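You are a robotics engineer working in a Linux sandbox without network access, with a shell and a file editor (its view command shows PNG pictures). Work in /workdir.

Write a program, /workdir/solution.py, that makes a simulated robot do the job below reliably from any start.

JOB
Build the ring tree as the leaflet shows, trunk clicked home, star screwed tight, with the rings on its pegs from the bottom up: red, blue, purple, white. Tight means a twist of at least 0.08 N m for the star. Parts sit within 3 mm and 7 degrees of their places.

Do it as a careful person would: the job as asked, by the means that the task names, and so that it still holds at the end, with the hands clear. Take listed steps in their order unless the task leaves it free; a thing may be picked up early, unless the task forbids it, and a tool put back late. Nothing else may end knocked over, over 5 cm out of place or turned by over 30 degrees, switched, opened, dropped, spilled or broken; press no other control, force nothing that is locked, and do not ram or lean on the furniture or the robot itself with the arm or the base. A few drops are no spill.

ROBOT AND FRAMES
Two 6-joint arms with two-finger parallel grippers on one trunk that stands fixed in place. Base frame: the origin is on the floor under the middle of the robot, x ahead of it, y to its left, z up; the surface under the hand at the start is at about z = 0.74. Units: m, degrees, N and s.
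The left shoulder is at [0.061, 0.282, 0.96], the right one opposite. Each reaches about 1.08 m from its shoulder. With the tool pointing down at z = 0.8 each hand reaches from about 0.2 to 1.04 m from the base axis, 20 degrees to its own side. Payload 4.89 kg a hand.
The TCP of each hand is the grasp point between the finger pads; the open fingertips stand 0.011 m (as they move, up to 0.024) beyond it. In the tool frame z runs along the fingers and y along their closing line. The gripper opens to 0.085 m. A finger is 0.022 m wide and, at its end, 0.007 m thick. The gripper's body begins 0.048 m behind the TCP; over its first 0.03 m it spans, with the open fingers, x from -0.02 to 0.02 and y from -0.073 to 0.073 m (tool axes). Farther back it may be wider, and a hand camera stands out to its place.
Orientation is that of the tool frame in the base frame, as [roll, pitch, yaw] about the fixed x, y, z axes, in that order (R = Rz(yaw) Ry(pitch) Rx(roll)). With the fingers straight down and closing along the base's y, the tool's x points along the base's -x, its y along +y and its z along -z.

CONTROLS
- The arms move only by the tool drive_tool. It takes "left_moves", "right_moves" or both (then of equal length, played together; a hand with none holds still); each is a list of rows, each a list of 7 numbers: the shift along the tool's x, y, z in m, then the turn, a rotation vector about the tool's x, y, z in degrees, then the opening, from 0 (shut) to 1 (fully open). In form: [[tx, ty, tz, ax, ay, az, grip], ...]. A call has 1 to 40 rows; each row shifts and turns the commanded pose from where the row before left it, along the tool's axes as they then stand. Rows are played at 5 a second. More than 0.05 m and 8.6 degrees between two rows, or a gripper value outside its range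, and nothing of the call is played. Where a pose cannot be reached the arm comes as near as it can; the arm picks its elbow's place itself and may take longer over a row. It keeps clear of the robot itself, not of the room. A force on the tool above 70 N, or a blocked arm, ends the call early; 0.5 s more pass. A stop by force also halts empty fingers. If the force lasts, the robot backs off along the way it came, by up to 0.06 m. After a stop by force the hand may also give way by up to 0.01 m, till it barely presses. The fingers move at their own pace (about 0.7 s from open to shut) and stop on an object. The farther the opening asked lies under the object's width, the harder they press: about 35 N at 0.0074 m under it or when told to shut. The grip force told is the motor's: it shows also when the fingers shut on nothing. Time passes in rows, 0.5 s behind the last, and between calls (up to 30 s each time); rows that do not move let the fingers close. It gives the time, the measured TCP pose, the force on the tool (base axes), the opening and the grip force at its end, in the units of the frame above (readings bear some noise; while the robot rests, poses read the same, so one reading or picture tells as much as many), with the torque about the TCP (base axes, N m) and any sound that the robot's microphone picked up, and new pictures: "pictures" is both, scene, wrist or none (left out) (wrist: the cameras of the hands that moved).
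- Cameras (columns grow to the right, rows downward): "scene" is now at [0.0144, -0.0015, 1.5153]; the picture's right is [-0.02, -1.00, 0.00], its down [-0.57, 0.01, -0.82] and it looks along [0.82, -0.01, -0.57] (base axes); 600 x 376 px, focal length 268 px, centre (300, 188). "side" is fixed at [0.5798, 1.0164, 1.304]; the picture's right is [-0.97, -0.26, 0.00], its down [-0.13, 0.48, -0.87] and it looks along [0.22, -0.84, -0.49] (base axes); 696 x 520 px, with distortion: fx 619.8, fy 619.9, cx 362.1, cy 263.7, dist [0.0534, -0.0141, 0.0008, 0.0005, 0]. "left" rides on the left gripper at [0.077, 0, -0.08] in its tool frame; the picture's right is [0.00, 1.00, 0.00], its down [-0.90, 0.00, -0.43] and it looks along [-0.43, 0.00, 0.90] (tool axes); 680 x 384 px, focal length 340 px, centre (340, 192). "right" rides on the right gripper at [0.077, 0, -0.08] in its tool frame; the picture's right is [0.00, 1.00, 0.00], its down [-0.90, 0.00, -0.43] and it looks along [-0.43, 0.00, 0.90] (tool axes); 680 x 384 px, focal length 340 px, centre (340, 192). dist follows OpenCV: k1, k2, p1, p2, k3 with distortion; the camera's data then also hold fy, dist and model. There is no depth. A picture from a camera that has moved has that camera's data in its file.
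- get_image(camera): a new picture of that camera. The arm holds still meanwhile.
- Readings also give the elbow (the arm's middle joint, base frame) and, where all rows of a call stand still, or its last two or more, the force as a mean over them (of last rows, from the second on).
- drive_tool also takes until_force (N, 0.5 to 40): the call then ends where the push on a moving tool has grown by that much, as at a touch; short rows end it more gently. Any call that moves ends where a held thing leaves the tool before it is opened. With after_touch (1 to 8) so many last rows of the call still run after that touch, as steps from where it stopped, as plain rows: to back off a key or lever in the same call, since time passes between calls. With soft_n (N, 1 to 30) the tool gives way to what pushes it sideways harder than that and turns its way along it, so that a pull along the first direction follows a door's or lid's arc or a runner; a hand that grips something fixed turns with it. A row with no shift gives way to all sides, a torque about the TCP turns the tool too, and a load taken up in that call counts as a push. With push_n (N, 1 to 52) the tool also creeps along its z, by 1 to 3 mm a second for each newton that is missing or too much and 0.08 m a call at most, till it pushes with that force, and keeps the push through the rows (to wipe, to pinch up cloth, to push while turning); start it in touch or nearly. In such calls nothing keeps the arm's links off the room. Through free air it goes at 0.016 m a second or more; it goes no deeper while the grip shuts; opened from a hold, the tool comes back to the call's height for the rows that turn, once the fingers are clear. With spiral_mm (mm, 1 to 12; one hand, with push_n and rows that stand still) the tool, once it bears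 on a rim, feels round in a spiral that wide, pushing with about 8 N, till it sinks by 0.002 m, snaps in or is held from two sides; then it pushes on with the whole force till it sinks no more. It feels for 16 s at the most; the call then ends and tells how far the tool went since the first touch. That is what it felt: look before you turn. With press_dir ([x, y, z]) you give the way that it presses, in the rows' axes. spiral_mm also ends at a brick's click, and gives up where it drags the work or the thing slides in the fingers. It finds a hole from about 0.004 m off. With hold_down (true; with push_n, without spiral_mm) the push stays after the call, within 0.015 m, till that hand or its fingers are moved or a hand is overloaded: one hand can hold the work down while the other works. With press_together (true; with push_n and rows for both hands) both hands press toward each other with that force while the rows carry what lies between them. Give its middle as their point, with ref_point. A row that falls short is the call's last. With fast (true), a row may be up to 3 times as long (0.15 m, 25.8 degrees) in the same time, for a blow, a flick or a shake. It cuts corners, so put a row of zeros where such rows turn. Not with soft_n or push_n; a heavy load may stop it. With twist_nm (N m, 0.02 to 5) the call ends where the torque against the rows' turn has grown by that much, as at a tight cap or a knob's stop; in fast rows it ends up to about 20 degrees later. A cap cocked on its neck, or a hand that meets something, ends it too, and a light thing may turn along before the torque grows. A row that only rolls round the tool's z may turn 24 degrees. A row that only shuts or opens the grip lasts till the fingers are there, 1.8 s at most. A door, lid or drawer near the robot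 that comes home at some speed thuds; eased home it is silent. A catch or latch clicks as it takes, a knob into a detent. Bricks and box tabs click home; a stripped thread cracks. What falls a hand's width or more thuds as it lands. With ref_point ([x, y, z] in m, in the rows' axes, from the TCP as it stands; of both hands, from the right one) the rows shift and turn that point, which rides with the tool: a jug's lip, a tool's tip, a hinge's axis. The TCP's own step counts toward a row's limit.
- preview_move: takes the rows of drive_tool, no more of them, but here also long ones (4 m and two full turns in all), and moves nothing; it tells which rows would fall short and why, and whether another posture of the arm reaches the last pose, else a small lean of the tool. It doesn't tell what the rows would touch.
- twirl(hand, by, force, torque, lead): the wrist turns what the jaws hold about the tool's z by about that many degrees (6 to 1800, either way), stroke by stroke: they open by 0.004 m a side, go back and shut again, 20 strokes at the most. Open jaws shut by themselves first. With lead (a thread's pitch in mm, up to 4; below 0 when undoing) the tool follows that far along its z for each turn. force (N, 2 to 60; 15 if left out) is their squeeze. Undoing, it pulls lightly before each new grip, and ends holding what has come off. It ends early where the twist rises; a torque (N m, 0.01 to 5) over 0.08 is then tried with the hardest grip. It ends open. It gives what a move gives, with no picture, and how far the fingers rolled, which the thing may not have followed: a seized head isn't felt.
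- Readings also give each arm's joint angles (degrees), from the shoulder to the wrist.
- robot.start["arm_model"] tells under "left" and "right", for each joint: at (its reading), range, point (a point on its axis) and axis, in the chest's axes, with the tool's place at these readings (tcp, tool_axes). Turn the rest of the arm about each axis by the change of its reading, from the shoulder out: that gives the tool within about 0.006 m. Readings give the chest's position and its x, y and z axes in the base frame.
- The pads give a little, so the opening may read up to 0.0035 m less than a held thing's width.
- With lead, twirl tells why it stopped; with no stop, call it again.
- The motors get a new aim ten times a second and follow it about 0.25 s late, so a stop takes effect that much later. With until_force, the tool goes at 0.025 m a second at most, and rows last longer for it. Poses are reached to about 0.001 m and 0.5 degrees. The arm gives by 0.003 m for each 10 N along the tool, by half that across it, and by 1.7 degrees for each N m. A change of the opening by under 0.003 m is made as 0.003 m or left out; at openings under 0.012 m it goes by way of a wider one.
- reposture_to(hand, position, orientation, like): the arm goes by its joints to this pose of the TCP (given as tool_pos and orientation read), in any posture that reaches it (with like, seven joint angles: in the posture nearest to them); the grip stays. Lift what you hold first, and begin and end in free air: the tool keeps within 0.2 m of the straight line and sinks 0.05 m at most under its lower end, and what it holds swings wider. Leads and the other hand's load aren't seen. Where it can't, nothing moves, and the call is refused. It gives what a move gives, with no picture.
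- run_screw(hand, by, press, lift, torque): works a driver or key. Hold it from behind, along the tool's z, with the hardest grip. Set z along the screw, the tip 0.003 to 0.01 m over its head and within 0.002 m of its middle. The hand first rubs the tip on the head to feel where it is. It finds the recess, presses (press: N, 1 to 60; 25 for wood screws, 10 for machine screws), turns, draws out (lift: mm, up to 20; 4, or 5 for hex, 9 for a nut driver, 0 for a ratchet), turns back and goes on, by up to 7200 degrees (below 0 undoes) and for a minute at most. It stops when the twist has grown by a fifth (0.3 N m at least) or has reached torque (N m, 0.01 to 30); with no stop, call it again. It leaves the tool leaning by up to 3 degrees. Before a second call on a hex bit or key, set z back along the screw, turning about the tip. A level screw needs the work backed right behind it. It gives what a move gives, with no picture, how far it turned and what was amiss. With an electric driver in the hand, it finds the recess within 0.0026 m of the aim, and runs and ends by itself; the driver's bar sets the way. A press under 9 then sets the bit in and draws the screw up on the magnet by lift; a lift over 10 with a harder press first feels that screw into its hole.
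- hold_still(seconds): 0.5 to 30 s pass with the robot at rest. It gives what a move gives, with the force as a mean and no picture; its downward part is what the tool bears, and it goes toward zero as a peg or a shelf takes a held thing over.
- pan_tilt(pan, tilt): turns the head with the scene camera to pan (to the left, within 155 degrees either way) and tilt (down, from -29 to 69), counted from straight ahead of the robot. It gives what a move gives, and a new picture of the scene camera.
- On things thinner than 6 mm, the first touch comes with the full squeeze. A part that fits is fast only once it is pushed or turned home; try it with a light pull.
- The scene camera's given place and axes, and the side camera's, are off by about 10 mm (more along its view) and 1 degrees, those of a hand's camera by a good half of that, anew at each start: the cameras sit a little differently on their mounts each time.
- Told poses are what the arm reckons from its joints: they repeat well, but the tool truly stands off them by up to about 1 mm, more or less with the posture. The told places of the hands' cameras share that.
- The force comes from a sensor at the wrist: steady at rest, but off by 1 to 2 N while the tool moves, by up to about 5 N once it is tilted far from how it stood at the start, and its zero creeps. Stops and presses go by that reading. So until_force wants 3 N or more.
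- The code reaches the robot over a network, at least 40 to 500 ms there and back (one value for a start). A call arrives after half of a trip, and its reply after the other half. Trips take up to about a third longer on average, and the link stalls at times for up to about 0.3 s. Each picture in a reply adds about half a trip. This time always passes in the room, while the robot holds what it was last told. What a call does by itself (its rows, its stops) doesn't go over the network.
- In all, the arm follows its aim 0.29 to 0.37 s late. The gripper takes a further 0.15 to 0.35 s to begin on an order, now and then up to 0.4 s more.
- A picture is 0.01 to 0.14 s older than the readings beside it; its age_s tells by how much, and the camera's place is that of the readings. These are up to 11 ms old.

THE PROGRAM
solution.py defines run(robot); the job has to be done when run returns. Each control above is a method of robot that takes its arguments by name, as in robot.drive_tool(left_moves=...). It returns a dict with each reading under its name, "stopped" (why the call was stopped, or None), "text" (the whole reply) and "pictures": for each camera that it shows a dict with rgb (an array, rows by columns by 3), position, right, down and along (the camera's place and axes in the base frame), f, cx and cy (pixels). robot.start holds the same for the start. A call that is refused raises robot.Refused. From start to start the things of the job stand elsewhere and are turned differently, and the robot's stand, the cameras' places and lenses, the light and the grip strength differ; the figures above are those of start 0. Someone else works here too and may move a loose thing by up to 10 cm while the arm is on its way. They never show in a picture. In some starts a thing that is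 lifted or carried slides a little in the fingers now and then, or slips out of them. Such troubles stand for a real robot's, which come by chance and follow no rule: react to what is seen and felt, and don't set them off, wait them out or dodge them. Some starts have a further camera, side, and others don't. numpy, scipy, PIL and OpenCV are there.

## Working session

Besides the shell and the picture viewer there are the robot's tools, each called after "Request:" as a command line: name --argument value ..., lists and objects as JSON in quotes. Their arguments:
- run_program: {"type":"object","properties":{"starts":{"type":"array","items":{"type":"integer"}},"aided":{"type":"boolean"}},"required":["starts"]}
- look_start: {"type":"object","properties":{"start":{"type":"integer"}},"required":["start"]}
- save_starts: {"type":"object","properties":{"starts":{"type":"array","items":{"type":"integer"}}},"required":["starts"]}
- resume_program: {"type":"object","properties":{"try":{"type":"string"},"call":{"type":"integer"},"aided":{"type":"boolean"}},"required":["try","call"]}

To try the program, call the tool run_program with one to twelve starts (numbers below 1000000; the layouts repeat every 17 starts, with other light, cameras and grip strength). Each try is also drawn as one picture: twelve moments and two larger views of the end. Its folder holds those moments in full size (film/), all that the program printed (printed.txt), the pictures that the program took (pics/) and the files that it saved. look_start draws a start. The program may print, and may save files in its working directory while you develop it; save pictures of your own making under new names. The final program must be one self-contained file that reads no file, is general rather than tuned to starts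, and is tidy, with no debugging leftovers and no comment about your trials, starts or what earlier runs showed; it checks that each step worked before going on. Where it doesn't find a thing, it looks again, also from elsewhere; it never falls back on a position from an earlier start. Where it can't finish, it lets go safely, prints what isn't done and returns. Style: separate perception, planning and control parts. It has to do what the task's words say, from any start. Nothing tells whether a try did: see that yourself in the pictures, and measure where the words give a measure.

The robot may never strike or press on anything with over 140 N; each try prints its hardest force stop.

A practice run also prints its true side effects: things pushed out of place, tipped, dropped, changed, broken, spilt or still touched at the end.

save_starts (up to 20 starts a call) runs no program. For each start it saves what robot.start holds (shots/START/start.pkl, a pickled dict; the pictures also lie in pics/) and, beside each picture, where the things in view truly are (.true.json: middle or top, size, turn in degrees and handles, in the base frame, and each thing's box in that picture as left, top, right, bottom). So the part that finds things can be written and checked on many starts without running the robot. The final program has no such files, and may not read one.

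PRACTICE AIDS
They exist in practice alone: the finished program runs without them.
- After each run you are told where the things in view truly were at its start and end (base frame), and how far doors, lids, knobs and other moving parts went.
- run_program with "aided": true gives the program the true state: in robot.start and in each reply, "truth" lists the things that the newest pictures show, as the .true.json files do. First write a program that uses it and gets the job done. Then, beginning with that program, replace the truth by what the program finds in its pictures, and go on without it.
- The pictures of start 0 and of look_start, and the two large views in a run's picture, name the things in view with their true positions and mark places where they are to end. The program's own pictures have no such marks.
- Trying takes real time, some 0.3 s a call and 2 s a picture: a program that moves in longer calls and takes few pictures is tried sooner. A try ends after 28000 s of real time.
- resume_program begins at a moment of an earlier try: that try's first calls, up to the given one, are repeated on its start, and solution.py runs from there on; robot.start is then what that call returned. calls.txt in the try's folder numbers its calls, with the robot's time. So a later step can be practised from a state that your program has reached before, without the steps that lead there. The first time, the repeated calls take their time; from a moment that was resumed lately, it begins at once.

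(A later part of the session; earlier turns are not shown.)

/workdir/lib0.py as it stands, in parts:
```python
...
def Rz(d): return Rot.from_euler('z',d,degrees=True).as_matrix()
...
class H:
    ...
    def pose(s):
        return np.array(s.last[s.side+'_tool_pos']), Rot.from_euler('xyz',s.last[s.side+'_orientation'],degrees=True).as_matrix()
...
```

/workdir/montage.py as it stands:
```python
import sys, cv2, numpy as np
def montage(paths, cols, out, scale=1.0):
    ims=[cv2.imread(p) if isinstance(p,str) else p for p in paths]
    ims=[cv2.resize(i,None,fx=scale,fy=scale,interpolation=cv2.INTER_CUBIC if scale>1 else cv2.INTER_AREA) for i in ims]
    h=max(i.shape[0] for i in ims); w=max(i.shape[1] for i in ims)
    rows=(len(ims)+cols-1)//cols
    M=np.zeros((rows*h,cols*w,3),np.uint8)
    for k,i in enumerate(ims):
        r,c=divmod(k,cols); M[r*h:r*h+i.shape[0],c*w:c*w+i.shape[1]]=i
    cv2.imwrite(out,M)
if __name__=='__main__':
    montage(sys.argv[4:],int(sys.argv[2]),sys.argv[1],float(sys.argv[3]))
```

Request:
run_program --starts '[0]'

```text
start 0: the program ran to its end; ended at 158 s after 58 calls; force stops 0; side effects: none; picture: runs/003_start0/film.png
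truly, at the start (base frame, m): tree base middle [0.78, 0.178, 0.765], turned -85.0 degrees; wooden bead middle [0.911, 0.078, 0.753], turned -81.0 degrees; longest bough middle [0.747, 0.473, 0.757], turned 63.0 degrees; red ring middle [0.845, -0.06, 0.745], turned 49.0 degrees; red ring middle [0.834, 0.014, 0.745], turned -19.0 degrees; wooden bead middle [0.741, -0.111, 0.753], turned -74.0 degrees; long bough middle [0.94, 0.244, 0.757], turned 62.0 degrees; blue ring middle [0.649, 0.047, 0.745], turned 132.0 degrees; blue ring middle [0.923, -0.11, 0.745], turned -24.0 degrees; wooden bead middle [0.657, 0.146, 0.753], turned 13.0 degrees; medium bough middle [0.607, 0.441, 0.757], turned -108.0 degrees; purple ring middle [0.593, 0.113, 0.745], turned 79.0 degrees; purple ring middle [0.701, -0.312, 0.745], turned -128.0 degrees; wooden bead middle [0.751, -0.041, 0.753], turned 137.0 degrees; short bough middle [0.892, 0.45, 0.757], turned 104.0 degrees; white ring middle [0.805, -0.112, 0.745], turned -6.0 degrees
truly, at the end (base frame, m): tree base middle [0.78, 0.178, 0.765], turned -85.0 degrees; wooden bead middle [0.911, 0.078, 0.753], turned -81.0 degrees; longest bough middle [0.747, 0.473, 0.757], turned 63.0 degrees; red ring middle [0.845, -0.06, 0.745], turned 49.0 degrees; red ring middle [0.834, 0.014, 0.745], turned -19.0 degrees; wooden bead middle [0.741, -0.111, 0.753], turned -74.0 degrees; long bough middle [0.94, 0.244, 0.757], turned 62.0 degrees; blue ring middle [0.649, 0.047, 0.745], turned 132.0 degrees; blue ring middle [0.923, -0.11, 0.745], turned -24.0 degrees; wooden bead middle [0.662, 0.111, 0.753], turned -4.0 degrees; medium bough middle [0.592, 0.446, 0.757], turned -93.0 degrees; purple ring middle [0.593, 0.113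, 0.745], turned 79.0 degrees; purple ring middle [0.701, -0.312, 0.745], turned -128.0 degrees; wooden bead middle [0.751, -0.041, 0.753], turned 137.0 degrees; short bough middle [0.892, 0.45, 0.757], turned 104.0 degrees; white ring middle [0.805, -0.112, 0.745], turned -6.0 degrees
 -0.01] cam [ 0.0764  0.0004 -0.0799] [-0.4302  0.      0.9027] fk [ 0.0002 -0.0003  0.0012] 
28 stud err [ 0.0001 -0.0003  0.0002] [0.16 0.   0.09] cam [ 0.0757  0.     -0.081 ] [-0.4297 -0.0004  0.903 ] fk [ 0.0003 -0.0001 -0.0007] 
29 stud err [0.0006 0.0001 0.0002] [-0.1 -0.2 -0. ] cam [ 0.0759  0.     -0.0799] [-0.4296 -0.0008  0.903 ] fk [-0.     -0.0002 -0.0003] 
30 stud err [-0.0005  0.0001 -0.0008] [-0.05 -0.1   0.26] cam [ 0.0766 -0.0012 -0.0805] [-0.4284  0.0004  0.9036] fk [0.0002 0.0001 0.0004] 
31 foot err [-0.0012  0.0002  0.0004] [ 0.22  0.1  -0.27] cam [ 0.0761 -0.0002 -0.0808] [-0.431  -0.0006  0.9024] fk [-0.0002  0.0001 -0.0002] 
32 foot err [ 0.0003 -0.0001 -0.0001] [-0.15 -0.2   0.49] cam [ 0.0755 -0.0002 -0.0794] [-0.4301 -0.0012  0.9028] fk [ 0.0003 -0.0004  0.0002] 
33 trunk err [ 0.0005 -0.0003  0.0004] [ 0.24 -0.   -0.09] cam [ 0.0762 -0.0001 -0.0806] [-0.4308 -0.0005  0.9025] fk [ 0.0001 -0.0001  0.0003] 
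35 rings err [ 0.0003  0.0006 -0.0005] [-0.1  0.  -0.1] cam [ 0.076   0.0003 -0.0805] [-0.43   -0.0017  0.9028] fk [-0.0001  0.0003 -0.0002] 
36 rings err [-0.0004  0.0004 -0.0001] [0.  0.  0.1] cam [ 0.0765  0.0007 -0.0802] [-0.4318  0.0001  0.902 ] fk [-0.0004  0.0002  0.0001] 
37 rings err [ 0.0003 -0.0003 -0.0001] [-0.2 -0.1  0.2] cam [ 0.0765 -0.0008 -0.0804] [-0.4301 -0.0003  0.9029] fk [-0.0003 -0.0004 -0.0001] 
38 rings err [-0.0002 -0.0003 -0.0003] [-0.3  0.3 -0.2] cam [ 0.0778 -0.0009 -0.0804] [-0.43    0.0005  0.9029] fk [-0.0003 -0.0003 -0.0005] 
39 rings err [-0.0004 -0.0005 -0.0003] [-0.26 -0.3   0.09] cam [ 0.0756 -0.0002 -0.08  ] [-0.4295 -0.0014  0.9031] fk [ 0.      0.0001 -0.0001] 
43 hand err [-0.0003  0.0004  0.0001] [0.17 0.1  0.13] cam [ 0.0762 -0.0007 -0.0796] [-0.4295  0.0005  0.9031] fk [ 0.0004 -0.0001  0.0003] 
 145.4 [0.6202, 0.1509, 0.9503] [-179.8, -0.1, 70.2] F [0.1, -0.2, 0.2] T [0.01, 0.04, 0.01] w 0.0852 0.2 None []
 148.0 [0.6204, 0.1502, 0.9493] [-179.8, -0.1, 70.3] F [-0.4, -0.6, 0.7] T [0.07, -0.04, 0.0] w 0.03 0.0 None []
 150.5 [0.62, 0.1503, 0.9504] [179.5, 0.2, 69.8] F [0.0, -0.3, -0.2] T [0.04, 0.02, 0.0] w 0.0 26.5 None []
unreachable [0.62, 0.15, 0.95] [  13.2934   20.8876   94.0162  114.9038   90.     -176.7066]
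 150.5 [0.62, 0.1503, 0.9504] [179.5, 0.2, 69.8] F [0.0, -0.3, -0.2] T [0.04, 0.02, 0.0] w 0.0 26.5 None []
 156.3 [0.6203, 0.1501, 0.9506] [179.9, -0.1, 159.9] F [-0.2, -0.8, -0.1] T [0.11, -0.02, 0.0] w 0.03 0.0 None []
dict_keys(['stopped', 'text', 'taken', 'pictures'])
```

```bash
cd /workdir; cat runs/003*/printed.txt | cut -c1-200
```

```text
1 base err [-0.0001 -0.0005  0.0003] [-0.   0.1 -0. ] cam [ 0.0768  0.0005 -0.0794] [-0.4313 -0.      0.9022] fk [-0.     -0.0005  0.0005] 
2 base err [0.0003 0.0002 0.0006] [0.1 0.  0.1] cam [ 0.0775  0.0001 -0.0796] [-0.4318 -0.0006  0.9019] fk [-0.      0.0001 -0.0001] 
3 base err [ 0.0001 -0.0002  0.0001] [-0.1 -0.2 -0. ] cam [ 0.0773 -0.0004 -0.0796] [-0.4302  0.0007  0.9027] fk [0.0002 0.0001 0.0004] 
4 base err [ 0.     -0.     -0.0006] [-0.  -0.5 -0.2] cam [ 0.0764  0.0003 -0.0795] [-0.4291 -0.0003  0.9033] fk [-0.      0.0005 -0.0007] 
5 base err [-0.0001  0.0001  0.0004] [-0.  -0.   0.1] cam [ 0.0763 -0.0001 -0.0795] [-0.4295  0.0001  0.9031] fk [-0.0001 -0.0005  0.0002] 
6 base err [-0.0002 -0.0002  0.0009] [0.22 0.1  0.19] cam [ 0.0765  0.0007 -0.0795] [-0.4302 -0.0013  0.9028] fk [-0.0001 -0.     -0.0009] 
7 base err [-0.0004 -0.0001 -0.0008] [ 0.1  -0.2   0.17] cam [ 0.0774  0.0007 -0.0801] [-0.43    0.0002  0.9028] fk [0.0001 0.0001 0.0008] 
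8 base err [ 0.0004 -0.0008  0.0001] [-0.35 -0.    0.09] cam [ 0.0776  0.0005 -0.08  ] [-0.4308 -0.0001  0.9024] fk [ 0.     -0.0003 -0.0004] 
9 base err [0.0006 0.0008 0.0006] [-0.34  0.1  -0.09] cam [ 0.0768  0.0005 -0.0795] [-0.4291 -0.0001  0.9033] fk [0.0003 0.     0.0001] 
10 medium err [ 0.0004 -0.0003 -0.0011] [ 0.2 -0.2  0.2] cam [ 0.0773  0.0004 -0.0794] [-0.4317 -0.0002  0.902 ] fk [ 0.     -0.0006  0.0002] 
11 medium err [ 0.0001 -0.0005 -0.    ] [-0.06  0.2  -0.09] cam [ 0.077   0.0008 -0.0794] [-0.4307 -0.0015  0.9025] fk [-0.0003 -0.0004  0.0002] 
12 medium err [0.     0.0004 0.0003] [ 0.04 -0.   -0.08] cam [ 0.0774  0.0006 -0.0799] [-0.4316 -0.001   0.9021] fk [-0.0002 -0.0004 -0.0003] 
13 medium err [ 0.0003 -0.0001 -0.0003] [-0.1 -0.   0. ] cam [ 0.0779 -0.0003 -0.0799] [-0.4321  0.0001  0.9018] fk [ 0.0001  0.0001 -0.0001] 
15 top err [-0.0004 -0.0001  0.0002] [ 0.24 -0.   -0.09] cam [ 0.0767  0.0007 -0.0795] [-0.4308 -0.0005  0.9025] fk [0.0005 0.     0.0001] 
16 top err [0.0004 0.0002 0.0005] [-0.1  -0.3   0.17] cam [ 0.0772  0.0005 -0.0796] [-0.4304 -0.0009  0.9026] fk [ 0.0004  0.0004 -0.0001] 
17 bead err [-0.0004 -0.0003 -0.0004] [-0.1  0.2  0. ] cam [ 0.0767  0.0007 -0.0795] [-0.4298 -0.0009  0.903 ] fk [0.0005 0.0004 0.0005] 
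18 bead err [-0.0004  0.0006 -0.    ] [ 0.2  0.1 -0. ] cam [ 0.0773  0.0007 -0.0795] [-0.4309 -0.0007  0.9024] fk [-0.0003  0.0001 -0.0004] 
20 foot err [ 0.0015 -0.0007  0.0002] [-0.2  0.2  0. ] cam [ 0.0778 -0.0002 -0.0798] [-0.4313  0.0012  0.9022] fk [-0.     -0.0005  0.0004] 
22 star err [ 0.0004 -0.0005  0.0013] [0.18 0.1  0.18] cam [ 0.0775  0.0005 -0.0797] [-0.4303 -0.0004  0.9027] fk [0.0004 0.0005 0.0009] 
23 star err [-0.0002 -0.0004 -0.0005] [-0.36 -0.4  -0.08] cam [ 0.0777  0.0001 -0.0801] [-0.4311 -0.001   0.9024] fk [0.0003 0.0003 0.0003] 
24 star err [ 0.0002 -0.0001 -0.0002] [ 0.12 -0.01  0.18] cam [ 0.077  -0.001  -0.0798] [-0.43    0.0009  0.9028] fk [0.0002 0.0004 0.0003] 
25 star err [ 0.0001 -0.0001 -0.0006] [ 0.4  -0.04 -0.14] cam [ 0.0776 -0.0004 -0.0799] [-0.4307  0.0011  0.9025] fk [0.0002 0.0007 0.0004] 
26 star err [-0.0003 -0.0001 -0.001 ] [ 0.1   0.22 -0.01] cam [ 0.0764  0.0004 -0.0799] [-0.4302  0.      0.9027] fk [ 0.0002 -0.0003  0.0012] 
28 stud err [ 0.0001 -0.0003  0.0002] [0.16 0.   0.09] cam [ 0.0757  0.     -0.081 ] [-0.4297 -0.0004  0.903 ] fk [ 0.0003 -0.0001 -0.0007] 
29 stud err [0.0006 0.0001 0.0002] [-0.1 -0.2 -0. ] cam [ 0.0759  0.     -0.0799] [-0.4296 -0.0008  0.903 ] fk [-0.     -0.0002 -0.0003] 
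30 stud err [-0.0005  0.0001 -0.0008] [-0.05 -0.1   0.26] cam [ 0.0766 -0.0012 -0.0805] [-0.4284  0.0004  0.9036] fk [0.0002 0.0001 0.0004] 
31 foot err [-0.0012  0.0002  0.0004] [ 0.22  0.1  -0.27] cam [ 0.0761 -0.0002 -0.0808] [-0.431  -0.0006  0.9024] fk [-0.0002  0.0001 -0.0002] 
32 foot err [ 0.0003 -0.0001 -0.0001] [-0.15 -0.2   0.49] cam [ 0.0755 -0.0002 -0.0794] [-0.4301 -0.0012  0.9028] fk [ 0.0003 -0.0004  0.0002] 
33 trunk err [ 0.0005 -0.0003  0.0004] [ 0.24 -0.   -0.09] cam [ 0.0762 -0.0001 -0.0806] [-0.4308 -0.0005  0.9025] fk [ 0.0001 -0.0001  0.0003] 
35 rings err [ 0.0003  0.0006 -0.0005] [-0.1  0.  -0.1] cam [ 0.076   0.0003 -0.0805] [-0.43   -0.0017  0.9028] fk [-0.0001  0.0003 -0.0002] 
36 rings err [-0.0004  0.0004 -0.0001] [0.  0.  0.1] cam [ 0.0765  0.0007 -0.0802] [-0.4318  0.0001  0.902 ] fk [-0.0004  0.0002  0.0001] 
37 rings err [ 0.0003 -0.0003 -0.0001] [-0.2 -0.1  0.2] cam [ 0.0765 -0.0008 -0.0804] [-0.4301 -0.0003  0.9029] fk [-0.0003 -0.0004 -0.0001] 
38 rings err [-0.0002 -0.0003 -0.0003] [-0.3  0.3 -0.2] cam [ 0.0778 -0.0009 -0.0804] [-0.43    0.0005  0.9029] fk [-0.0003 -0.0003 -0.0005] 
39 rings err [-0.0004 -0.0005 -0.0003] [-0.26 -0.3   0.09] cam [ 0.0756 -0.0002 -0.08  ] [-0.4295 -0.0014  0.9031] fk [ 0.      0.0001 -0.0001] 
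43 hand err [-0.0003  0.0004  0.0001] [0.17 0.1  0.13] cam [ 0.0762 -0.0007 -0.0796] [-0.4295  0.0005  0.9031] fk [ 0.0004 -0.0001  0.0003] 
 145.4 [0.6202, 0.1509, 0.9503] [-179.8, -0.1, 70.2] F [0.1, -0.2, 0.2] T [0.01, 0.04, 0.01] w 0.0852 0.2 None []
 148.0 [0.6204, 0.1502, 0.9493] [-179.8, -0.1, 70.3] F [-0.4, -0.6, 0.7] T [0.07, -0.04, 0.0] w 0.03 0.0 None []
 150.5 [0.62, 0.1503, 0.9504] [179.5, 0.2, 69.8] F [0.0, -0.3, -0.2] T [0.04, 0.02, 0.0] w 0.0 26.5 None []
unreachable [0.62, 0.15, 0.95] [  13.2934   20.8876   94.0162  114.9038   90.     -176.7066]
 150.5 [0.62, 0.1503, 0.9504] [179.5, 0.2, 69.8] F [0.0, -0.3, -0.2] T [0.04, 0.02, 0.0] w 0.0 26.5 None []
 156.3 [0.6203, 0.1501, 0.9506] [179.9, -0.1, 159.9] F [-0.2, -0.8, -0.1] T [0.11, -0.02, 0.0] w 0.03 0.0 None []
dict_keys(['stopped', 'text', 'taken', 'pictures'])
```

```bash
cd /workdir && cp runs/003_start0/log.pkl geo0.pkl && python3 - <<'E'
import pickle,cv2,numpy as np
from montage import montage
L=pickle.load(open('geo0.pkl','rb'))
def im(i):
    s,t,r=L[i-1]; a=r['pictures'][s]['rgb'][::-1,::-1,::-1].copy(); cv2.putText(a,f'{i} {t}',(250,20),0,.6,(0,0,255),2); return a
print([(i+1,t) for i,(s,t,r) in enumerate(L) if r.get('pictures')])
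def crop(i,w=300,h=200,cx=340,cy=192):
    a=im(i)[cy-h//2:cy+h//2,cx-w//2:cx+w//2].copy(); a=cv2.resize(a,None,fx=2,fy=2,interpolation=cv2.INTER_CUBIC); cv2.putText(a,str(i),(5,20),0,.7,(0,0,255),2); return a
montage([crop(i) for i in (12,16,18,20,22,23,24,25,26,28,29,30)],3,'v/a.png')
montage([im(i) for i in (46,49,52,56,47,50)],3,'v/b.png')
E
```

```text
[(1, 'base'), (2, 'base'), (3, 'base'), (4, 'base'), (5, 'base'), (6, 'base'), (7, 'base'), (8, 'base'), (9, 'base'), (10, 'medium'), (11, 'medium'), (12, 'medium'), (13, 'medium'), (15, 'top'), (16, 'top'), (17, 'bead'), (18, 'bead'), (20, 'foot'), (22, 'star'), (23, 'star'), (24, 'star'), (25, 'star'), (26, 'star'), (28, 'stud'), (29, 'stud'), (30, 'stud'), (31, 'foot'), (32, 'foot'), (33, 'trunk'), (35, 'rings'), (36, 'rings'), (37, 'rings'), (38, 'rings'), (39, 'rings'), (43, 'hand'), (44, 'fingers'), (45, 'hand'), (46, 'handimg'), (47, 'fingers'), (48, 'hand'), (49, 'handimg'), (50, 'fingers'), (51, 'hand'), (52, 'handimg'), (53, 'hand'), (54, 'handimg'), (55, 'fingers'), (56, 'hand'), (57, 'handimg'), (58, 'scene')]
```

View /workdir/v/a.png

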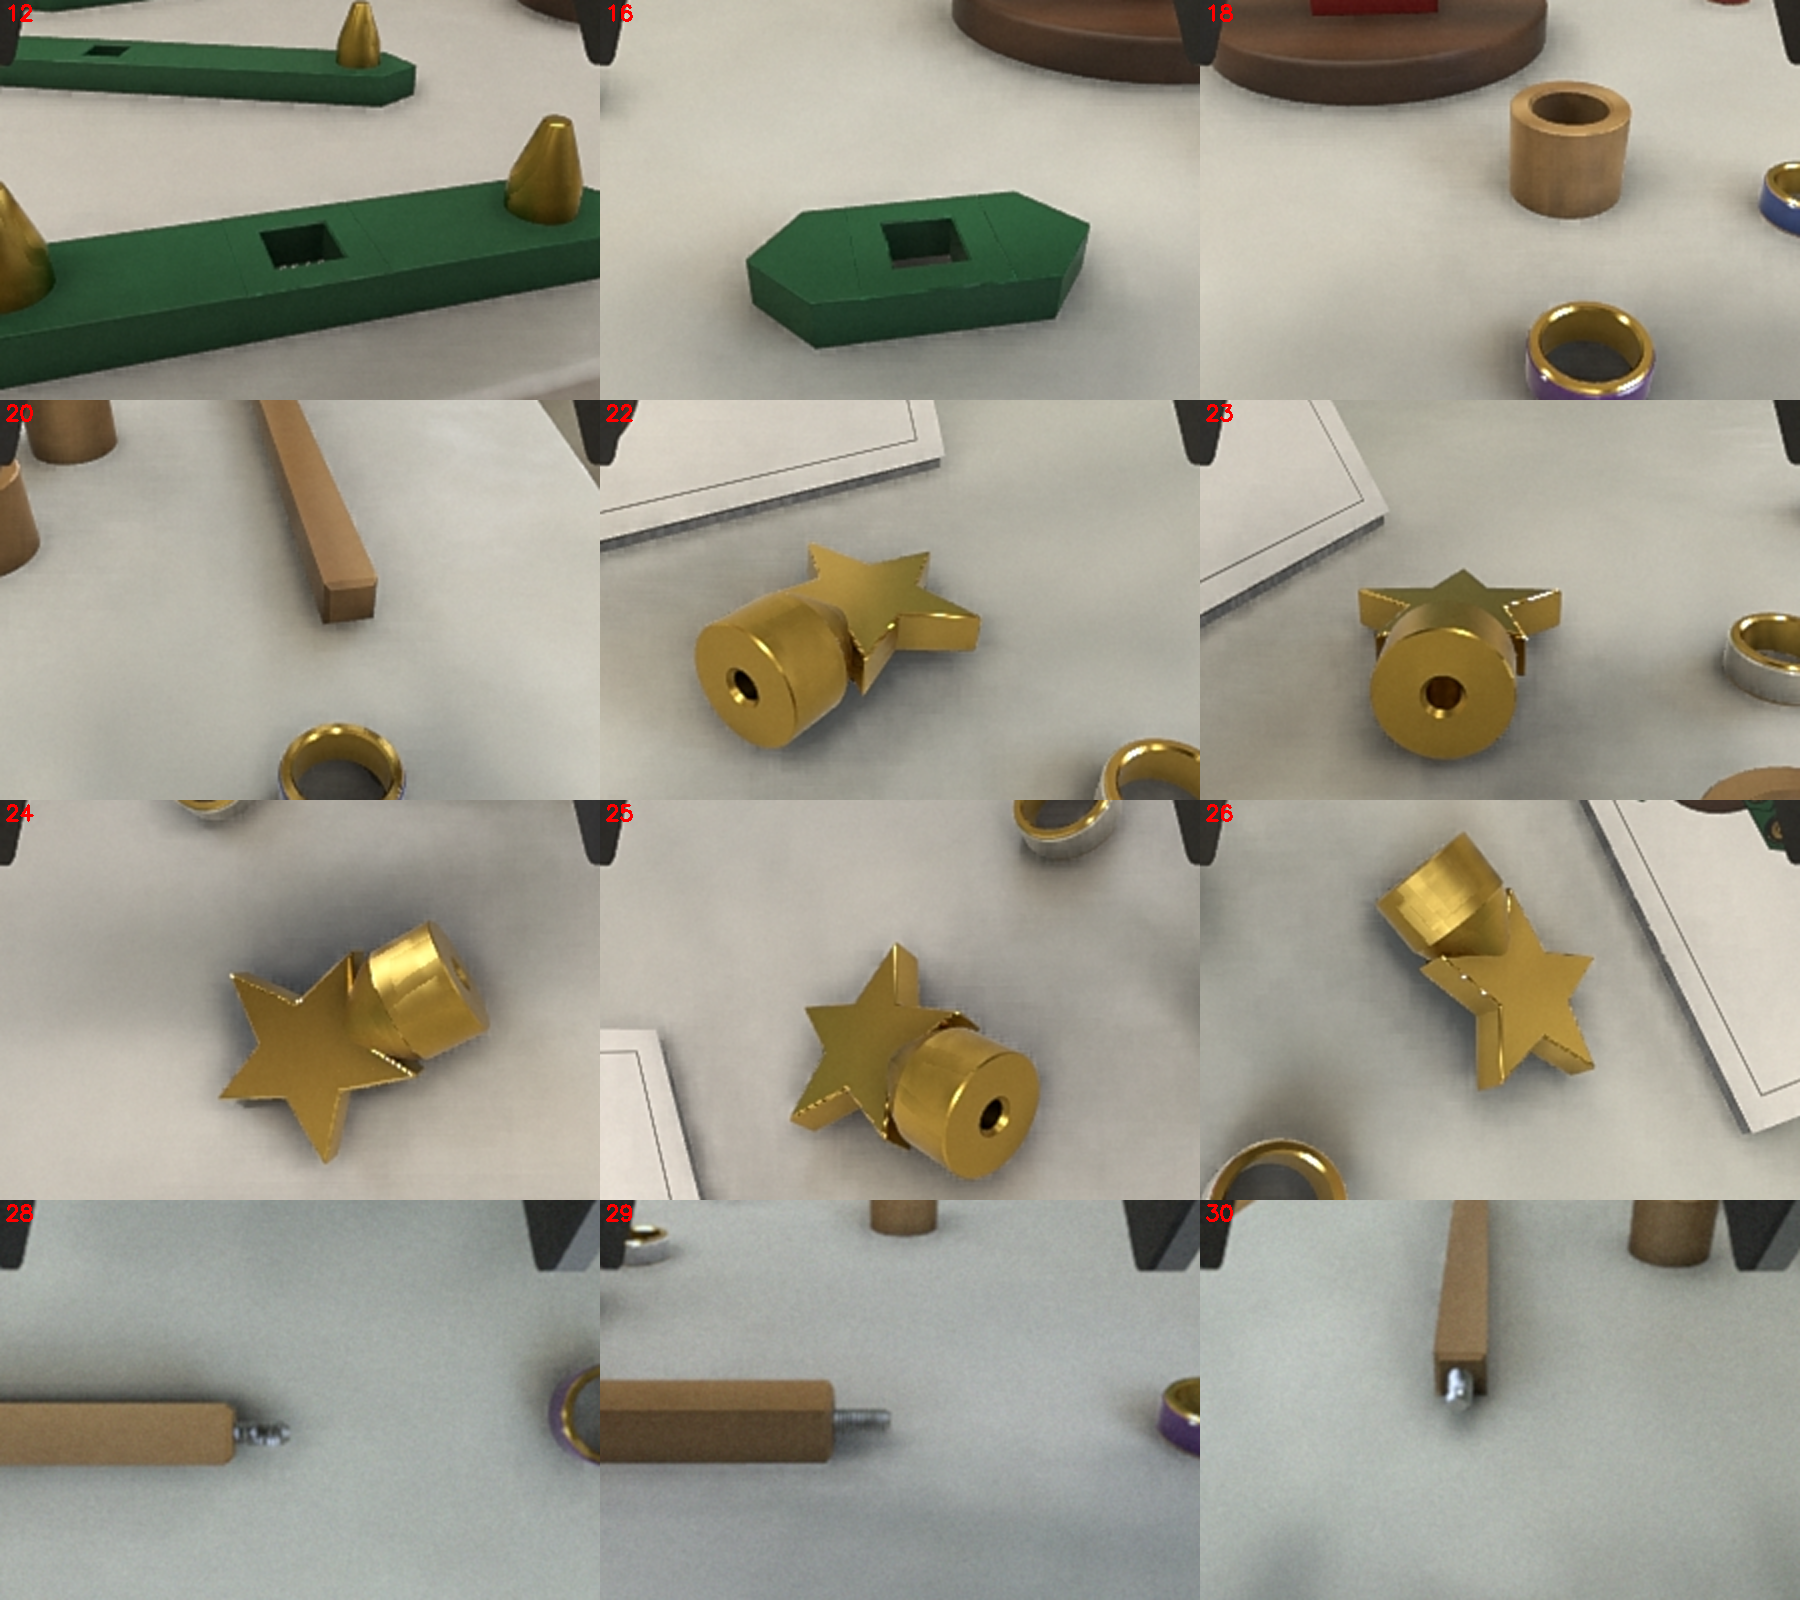

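View /workdir/v/b.png

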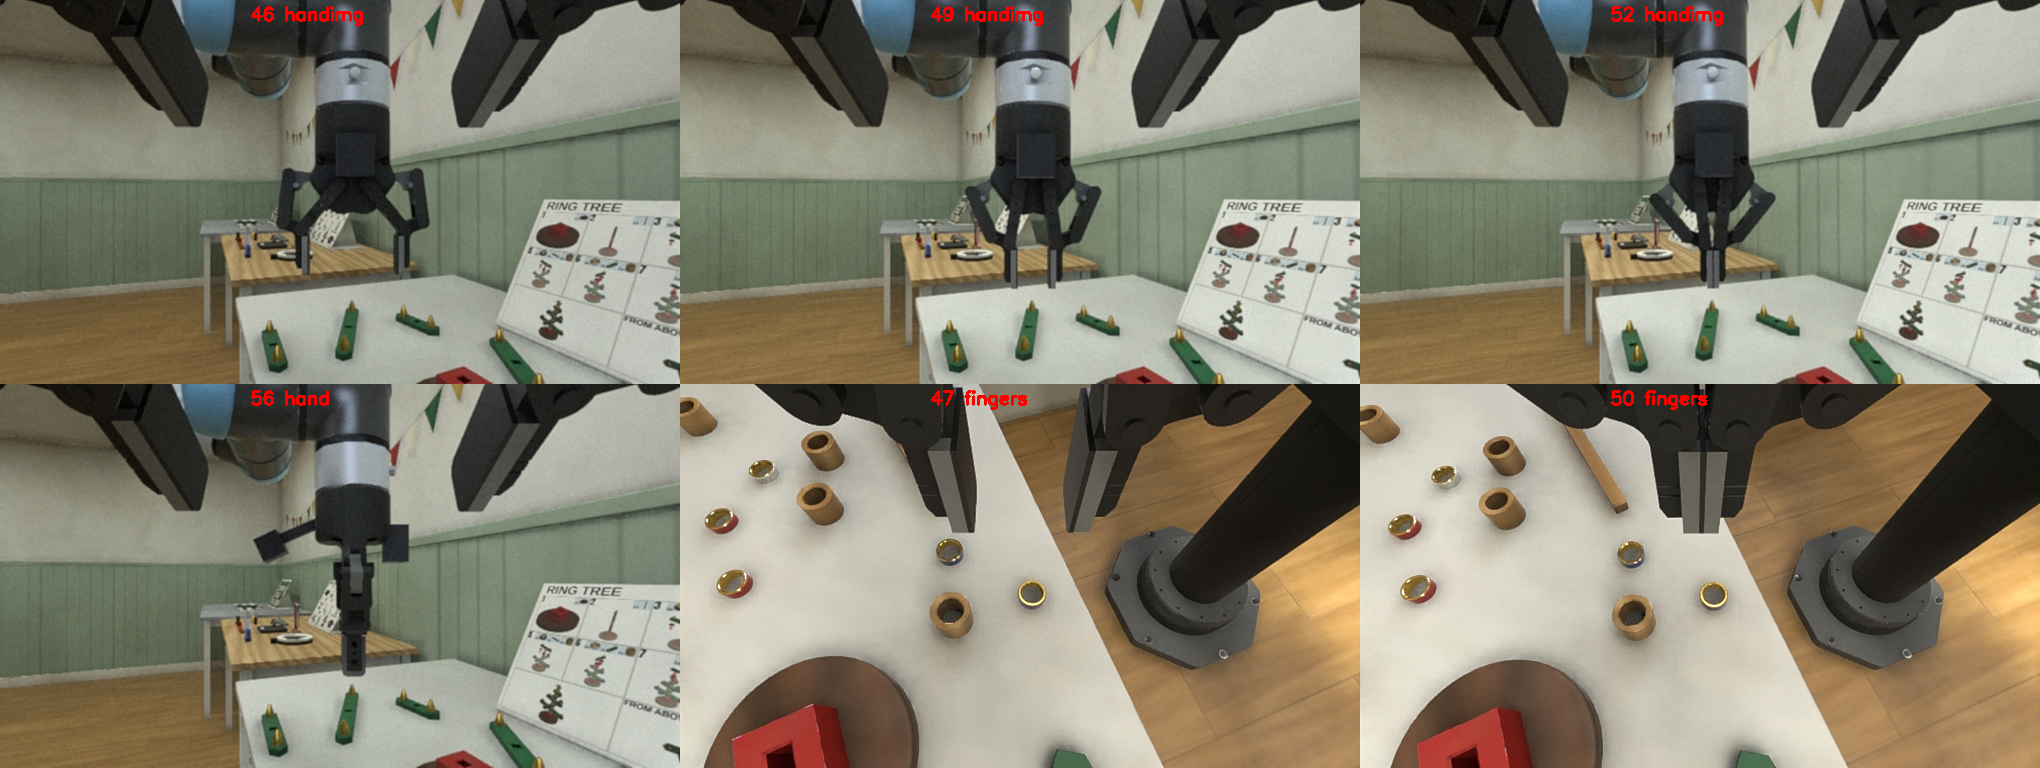

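```bash
cd /workdir
cat > meas.py <<'E'
import pickle,cv2,numpy as np
from scipy.spatial.transform import Rotation as Rot
from scipy.optimize import least_squares
from scipy.ndimage import map_coordinates
from lib0 import *
class V:
    def __init__(s,side,r):
        p=r['pictures'][side]; s.side=side; s.rgb=p['rgb']; s.img=cv2.GaussianBlur(p['rgb'].astype('f4'),(0,0),.6)
        s.R0=Rot.from_matrix(np.c_[p['right'],p['down'],p['along']]).as_matrix(); s.c0=np.array(p['position']); s.f=p['f']; s.r=r
        s.set(np.zeros(6))
    def set(s,m,df=0): s.R=s.R0@Rot.from_rotvec(m[3:]).as_matrix(); s.c=s.c0+s.R0@m[:3]; s.ff=s.f+df
    def proj(s,P):
        q=(P-s.c)@s.R; return q[...,:2]/q[...,2:]*s.ff+[339.5,191.5]
def prism(poly,z0,z1,smooth=False,top=None,n=8,bottom=True):
    poly=np.array(poly,float); top=poly if top is None else np.array(top); k=len(poly); out=[]
    A=np.c_[poly,np.full(k,z0)];B=np.c_[top,np.full(k,z1)]
    N=np.cross(np.roll(A,-1,0)-A,B-A); N/=np.linalg.norm(N,axis=1)[:,None]
    for i in range(k):
        j=(i+1)%k; ts=[.5] if smooth else np.linspace(.12,.88,n)
        for t in ts:
            out.append((B[i]+(B[j]-B[i])*t,B[j]-B[i],UP,N[i],1))
            if bottom: out.append((A[i]+(A[j]-A[i])*t,A[j]-A[i],-UP,N[i],0))
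        for t in np.linspace(.2,.8,4): out.append((A[i]+(B[i]-A[i])*t,B[i]-A[i],N[i-1],N[i],0))
    return out
def circ(r,k=48,c=(0,0)): a=np.arange(k)*2*np.pi/k; r=r/np.cos(np.pi/k); return np.c_[r*np.cos(a)+c[0],r*np.sin(a)+c[1]]
def sq(h): return [(h,-h),(h,h),(-h,h),(-h,-h)]
def rim(poly,z,n=5): return [(p,t,UP,UP,1) for p,t,a,b,s in prism(poly,z-1,z,len(poly)>12,n=n) if s]
def pack(e,R=np.eye(3),t=np.zeros(3)):
    P,T,A,B,S=[np.array(x,float) for x in zip(*e)]
    return P@R.T+t,T@R.T/np.linalg.norm(T,axis=1)[:,None],A@R.T,B@R.T,S>0
def match(v,M,L,creases=True):
    P,T,A,B,S=M; d=v.c-P; a=(A*d).sum(1)>0; b=(B*d).sum(1)>0
    ok=(a^b)|(a&b&S&creases); u=v.proj(P); t=v.proj(P+1e-4*T)-u; t/=np.linalg.norm(t,axis=1)[:,None]; n=np.c_[-t[:,1],t[:,0]]
    ok&=(u[:,0]>L+2)&(u[:,0]<677-L)&(u[:,1]>L+2)&(u[:,1]<381-L)
    i=np.where(ok)[0]; o=np.arange(-L-1,L+1.01,.25); pr=0
    for w in (-1,0,1):
        q=u[i,None]+o[:,None]*n[i,None]+w*t[i,None]
        pr=pr+np.stack([map_coordinates(v.img[...,c],[q[...,1],q[...,0]],order=1) for c in range(3)],-1)/3
    g=np.linalg.norm(pr[:,6:]-pr[:,:-6],axis=2); o=o[3:-3]; k=g.argmax(1); good=(k>0)&(k<len(o)-1)&(g.max(1)>8)
    k=np.clip(k,1,len(o)-2); r=np.arange(len(i)); y0,y1,y2=g[r,k-1],g[r,k],g[r,k+1]
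    off=o[k]+.25*.5*(y0-y2)/np.minimum(y0-2*y1+y2,-1e-6)
    return i[good],n[i][good],(u[i]+off[:,None]*n[i])[good]
def fit(views,model,x0,free,Ls=(8,5,3,2,2),setup=None,creases=True,prior=None):
    x=dict(x0)
    for L in Ls:
        if setup: setup(x)
        M=model(x); ms=[match(v,M,L,creases) for v in views]
        def res(y,split=False):
            z=dict(x); z.update(zip(free,y))
            if setup: setup(z)
            P=model(z)[0]; r=[((v.proj(P[i])-q)*n).sum(1) for v,(i,n,q) in zip(views,ms)]
            return r if split else np.concatenate(r+([prior(z)] if prior else []))
        s=least_squares(res,[x[k] for k in free],loss='cauchy',f_scale=max(.3,L/5),x_scale='jac',max_nfev=15); x.update(zip(free,s.x))
    print({k:round(float(x[k]),5) for k in free}); print(' med res',[(len(r),round(float(np.median(abs(r))),2)) for r in res(s.x,True)])
    return x
def draw(v,M,S=3,creases=True,pad=15):
    P,T,A,B,Sh=M; d=v.c-P; a=(A*d).sum(1)>0; b=(B*d).sum(1)>0; u=v.proj(P[(a^b)|(a&b&Sh&creases)])
    x0,y0=np.maximum(u.min(0)-pad,0).astype(int); x1,y1=(u.max(0)+pad).astype(int)
    im=cv2.resize(v.rgb[y0:y1,x0:x1,::-1],None,fx=S,fy=S,interpolation=cv2.INTER_CUBIC)
    for p in u: cv2.circle(im,tuple(np.round(((p-[x0,y0]+.5)*S-.5)*16).astype(int)),16,(255,255,0),-1,cv2.LINE_AA,4)
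    return im[::-1,::-1]
LOG=pickle.load(open('geo0.pkl','rb'))
def views(*ids): return [V(LOG[i-1][0],LOG[i-1][2]) for i in ids]
E
cat > m1.py <<'E'
from meas import *
from montage import montage
vs=views(*range(1,10))
def base(x): return pack(prism(circ(x['r'],96),0,x['h'],True)+prism(sq(x['b']),x['h'],x['H'],bottom=False)+rim(sq(x['o']),x['H']),Rz(x['yaw']),np.array([x['x'],x['y'],x['z']]))
def setup(x):
    for v in vs: v.set(np.array([x['m%d'%i] for i in range(6)]),x['df'])
x=dict(x=.78,y=.178,z=.74,yaw=5,r=.07,h=.018,b=.026,H=.05,o=.009,df=0,**{'m%d'%i:0 for i in range(6)})
ms=['m%d'%i for i in range(6)]
x=fit(vs,base,x,ms+['b','h'],(20,14,10,8,5),setup)
x=fit(vs,base,x,ms+['b','h','x','y','yaw','o','H','r','z'],(4,3,2),setup)
pickle.dump(x,open('cal_left.pkl','wb'))
x2=fit(vs,base,x,ms+['b','h','x','y','yaw','o','H','r','z','df'],(2,2),setup)
setup(x)
for v in vs:
    y=fit([v],base,x,['x','y','z','yaw'],(2,2))
montage([draw(vs[i],base(x),2) for i in (0,1,5,6,7,8)],3,'v/a.png')
E
python3 m1.py
```

```text
{'m0': 0.00091, 'm1': 0.00194, 'm2': 0.00946, 'm3': -0.00652, 'm4': -0.01015, 'm5': -0.00151, 'b': 0.02416, 'h': 0.01611}
 med res [(179, 0.3), (180, 0.66), (179, 0.82), (179, 0.34), (179, 0.64), (148, 0.57), (155, 0.6), (191, 0.59), (193, 0.47)]
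{'m0': 0.00171, 'm1': 0.00165, 'm2': 0.01122, 'm3': -0.00786, 'm4': -0.01312, 'm5': 0.00079, 'b': 0.02401, 'h': 0.01526, 'x': 0.78033, 'y': 0.17837, 'yaw': 5.19709, 'o': 0.00719, 'H': 0.04813, 'r': 0.06946, 'z': 0.74086}
 med res [(180, 0.27), (177, 0.28), (178, 0.24), (178, 0.2), (177, 0.23), (148, 0.25), (152, 0.59), (186, 0.29), (196, 0.23)]
{'m0': 0.00158, 'm1': 0.00166, 'm2': 0.0114, 'm3': -0.00786, 'm4': -0.01261, 'm5': 0.00026, 'b': 0.02473, 'h': 0.01497, 'x': 0.78033, 'y': 0.17837, 'yaw': 5.21151, 'o': 0.00739, 'H': 0.04866, 'r': 0.07167, 'z': 0.74026, 'df': -9.85312}
 med res [(178, 0.28), (175, 0.23), (176, 0.19), (176, 0.14), (176, 0.22), (148, 0.18), (141, 0.36), (186, 0.26), (194, 0.26)]
{'x': 0.78046, 'y': 0.17822, 'z': 0.74065, 'yaw': 5.11629}
 med res [(180, 0.16)]
{'x': 0.78011, 'y': 0.17861, 'z': 0.74115, 'yaw': 5.47485}
 med res [(178, 0.22)]
{'x': 0.78047, 'y': 0.17856, 'z': 0.74095, 'yaw': 5.06235}
 med res [(179, 0.19)]
{'x': 0.78023, 'y': 0.17827, 'z': 0.74088, 'yaw': 5.09154}
 med res [(178, 0.18)]
{'x': 0.78024, 'y': 0.17832, 'z': 0.74094, 'yaw': 5.99148}
 med res [(179, 0.21)]
{'x': 0.78044, 'y': 0.17824, 'z': 0.74052, 'yaw': 5.12044}
 med res [(148, 0.07)]
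{'x': 0.7799, 'y': 0.17857, 'z': 0.74124, 'yaw': 5.13608}
 med res [(150, 0.36)]
{'x': 0.7803, 'y': 0.17852, 'z': 0.74107, 'yaw': 5.38686}
 med res [(188, 0.24)]
{'x': 0.78047, 'y': 0.17857, 'z': 0.74072, 'yaw': 5.38138}
 med res [(196, 0.25)]
```

View /workdir/v/a.png

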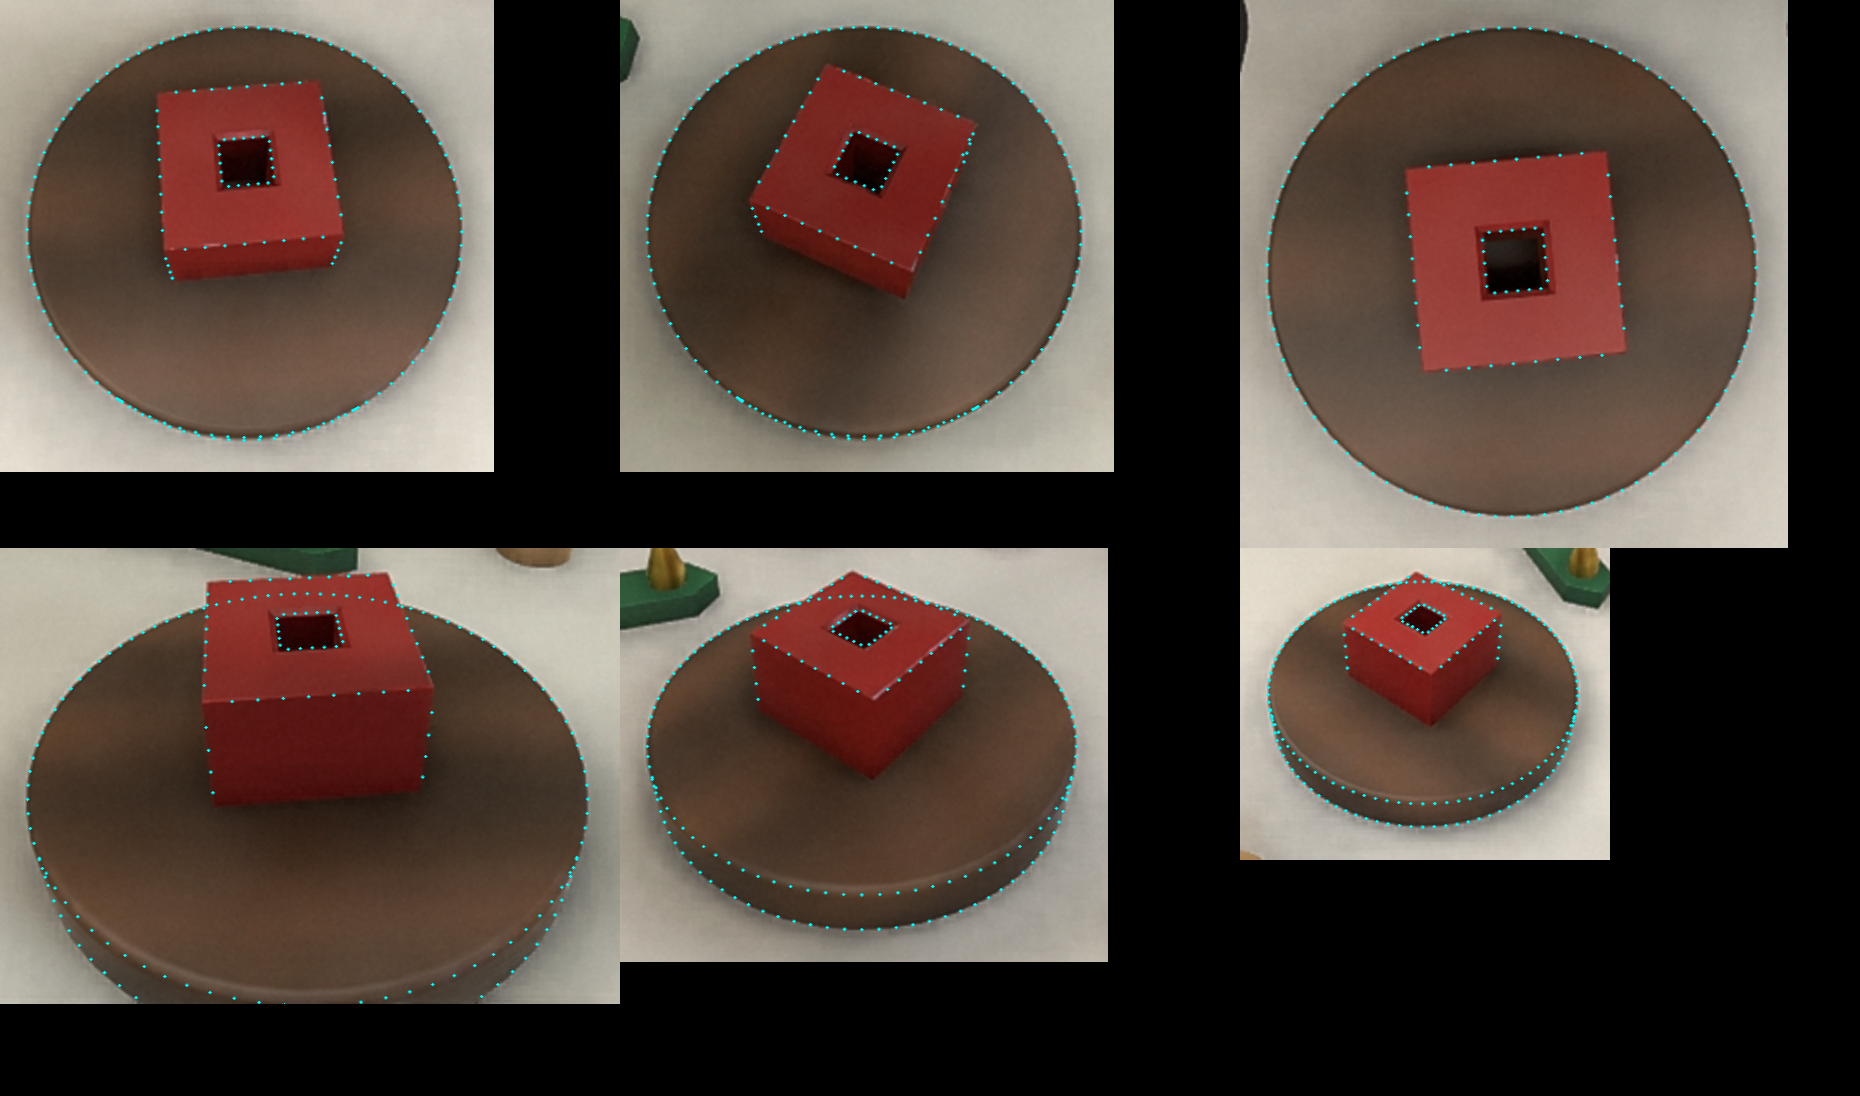

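```bash
cd /workdir && cat >> meas.py <<'E'
def lathe(prof,k=48,c=(0,0),sharp=()):
    prof=np.array(prof,float); d=np.diff(prof,axis=0); N=np.c_[d[:,1],-d[:,0]]; N/=np.linalg.norm(N,axis=1)[:,None]; out=[]
    c=np.array([c[0],c[1],0]); rad=lambda a:np.array([np.cos(a),np.sin(a),0]); h=np.pi/k
    for a in np.arange(k)*2*h:
        e=rad(a); t=rad(a+np.pi/2)
        for i in range(1,len(prof)-1):
            out.append((c+e*prof[i,0]+UP*prof[i,1],t,e*N[i-1,0]+UP*N[i-1,1],e*N[i,0]+UP*N[i,1],i in sharp))
        for i in range(1,len(prof)-2):
            for s in (.2,.4,.6,.8):
                p=prof[i]+s*d[i]; out.append((c+e*p[0]+UP*p[1],e*d[i,0]+UP*d[i,1],rad(a-h)*N[i,0]+UP*N[i,1],rad(a+h)*N[i,0]+UP*N[i,1],0))
    return out
E
cat > m1.py <<'E'
from meas import *
from montage import montage
vs=views(*range(1,10))
def base(x):
    r,h,f,g=x['r'],x['h'],x['f'],x['g']
    return pack([e for e in lathe([(0,0),(r-g,0),(r,g),(r,h-f),(r-f,h),(0,h)],64) if abs(e[1][2])<1e-9]+prism(sq(x['b']),x['h'],x['H'],bottom=False)+rim(sq(x['o']),x['H']-x['c']),Rz(x['yaw']),np.array([x['x'],x['y'],x['z']]))
def setup(x):
    for v in vs: v.set(np.array([x['m%d'%i] for i in range(6)]),x['df'])
x=pickle.load(open('cal_left.pkl','rb')); x.update(r=.07,h=.016,f=.001,g=.0005,c=0.001,z=.74,H=.05)
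ms=['m%d'%i for i in range(6)]
x=fit(vs,base,x,ms+['b','h','x','y','yaw','o','H','r','z','f','g','c'],(3,2,2),setup)
x2=fit(vs,base,x,ms+['b','h','x','y','yaw','o','H','r','z','f','g','c','df'],(2,2),setup)
x.update(r=.07,H=.05)
x=fit(vs,base,x,ms+['b','h','x','y','yaw','o','z','f','g','c'],(2,2),setup)
pickle.dump(x,open('cal_left2.pkl','wb'))
E
python3 m1.py
```

```text
{'m0': 0.00157, 'm1': 0.00167, 'm2': 0.01136, 'm3': -0.00694, 'm4': -0.01255, 'm5': 0.00089, 'b': 0.024, 'h': 0.7665, 'x': 0.78029, 'y': 0.17838, 'yaw': 5.21082, 'o': 0.00727, 'H': 0.7978, 'r': 0.06955, 'z': -0.00874, 'f': 0.00217, 'g': 0.74958, 'c': 0.0012}
 med res [(124, 0.25), (123, 0.19), (123, 0.2), (126, 0.12), (122, 0.17), (116, 0.22), (102, 0.33), (119, 0.15), (122, 0.15)]
{'m0': 0.00155, 'm1': 0.00167, 'm2': 0.01125, 'm3': -0.00739, 'm4': -0.01254, 'm5': 0.00069, 'b': 0.0246, 'h': 0.82426, 'x': 0.7803, 'y': 0.17837, 'yaw': 5.20901, 'o': 0.00745, 'H': 0.85704, 'r': 0.07136, 'z': -0.06794, 'f': 0.00122, 'g': 0.80828, 'c': 0.00128, 'df': -7.99865}
 med res [(125, 0.24), (123, 0.17), (124, 0.17), (129, 0.13), (123, 0.17), (116, 0.21), (100, 0.27), (118, 0.14), (123, 0.19)]
{'m0': 0.00157, 'm1': 0.00167, 'm2': 0.01136, 'm3': -0.00694, 'm4': -0.01255, 'm5': 0.00089, 'b': 0.024, 'h': 0.7665, 'x': 0.78029, 'y': 0.17838, 'yaw': 5.21082, 'o': 0.00727, 'z': -0.00874, 'f': 0.00217, 'g': 0.74958, 'c': 0.0012}
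 med res [(71, 0.8), (70, 0.55), (67, 0.69), (70, 0.68), (68, 0.72), (79, 0.94), (43, 0.51), (60, 0.53), (63, 0.51)]
```

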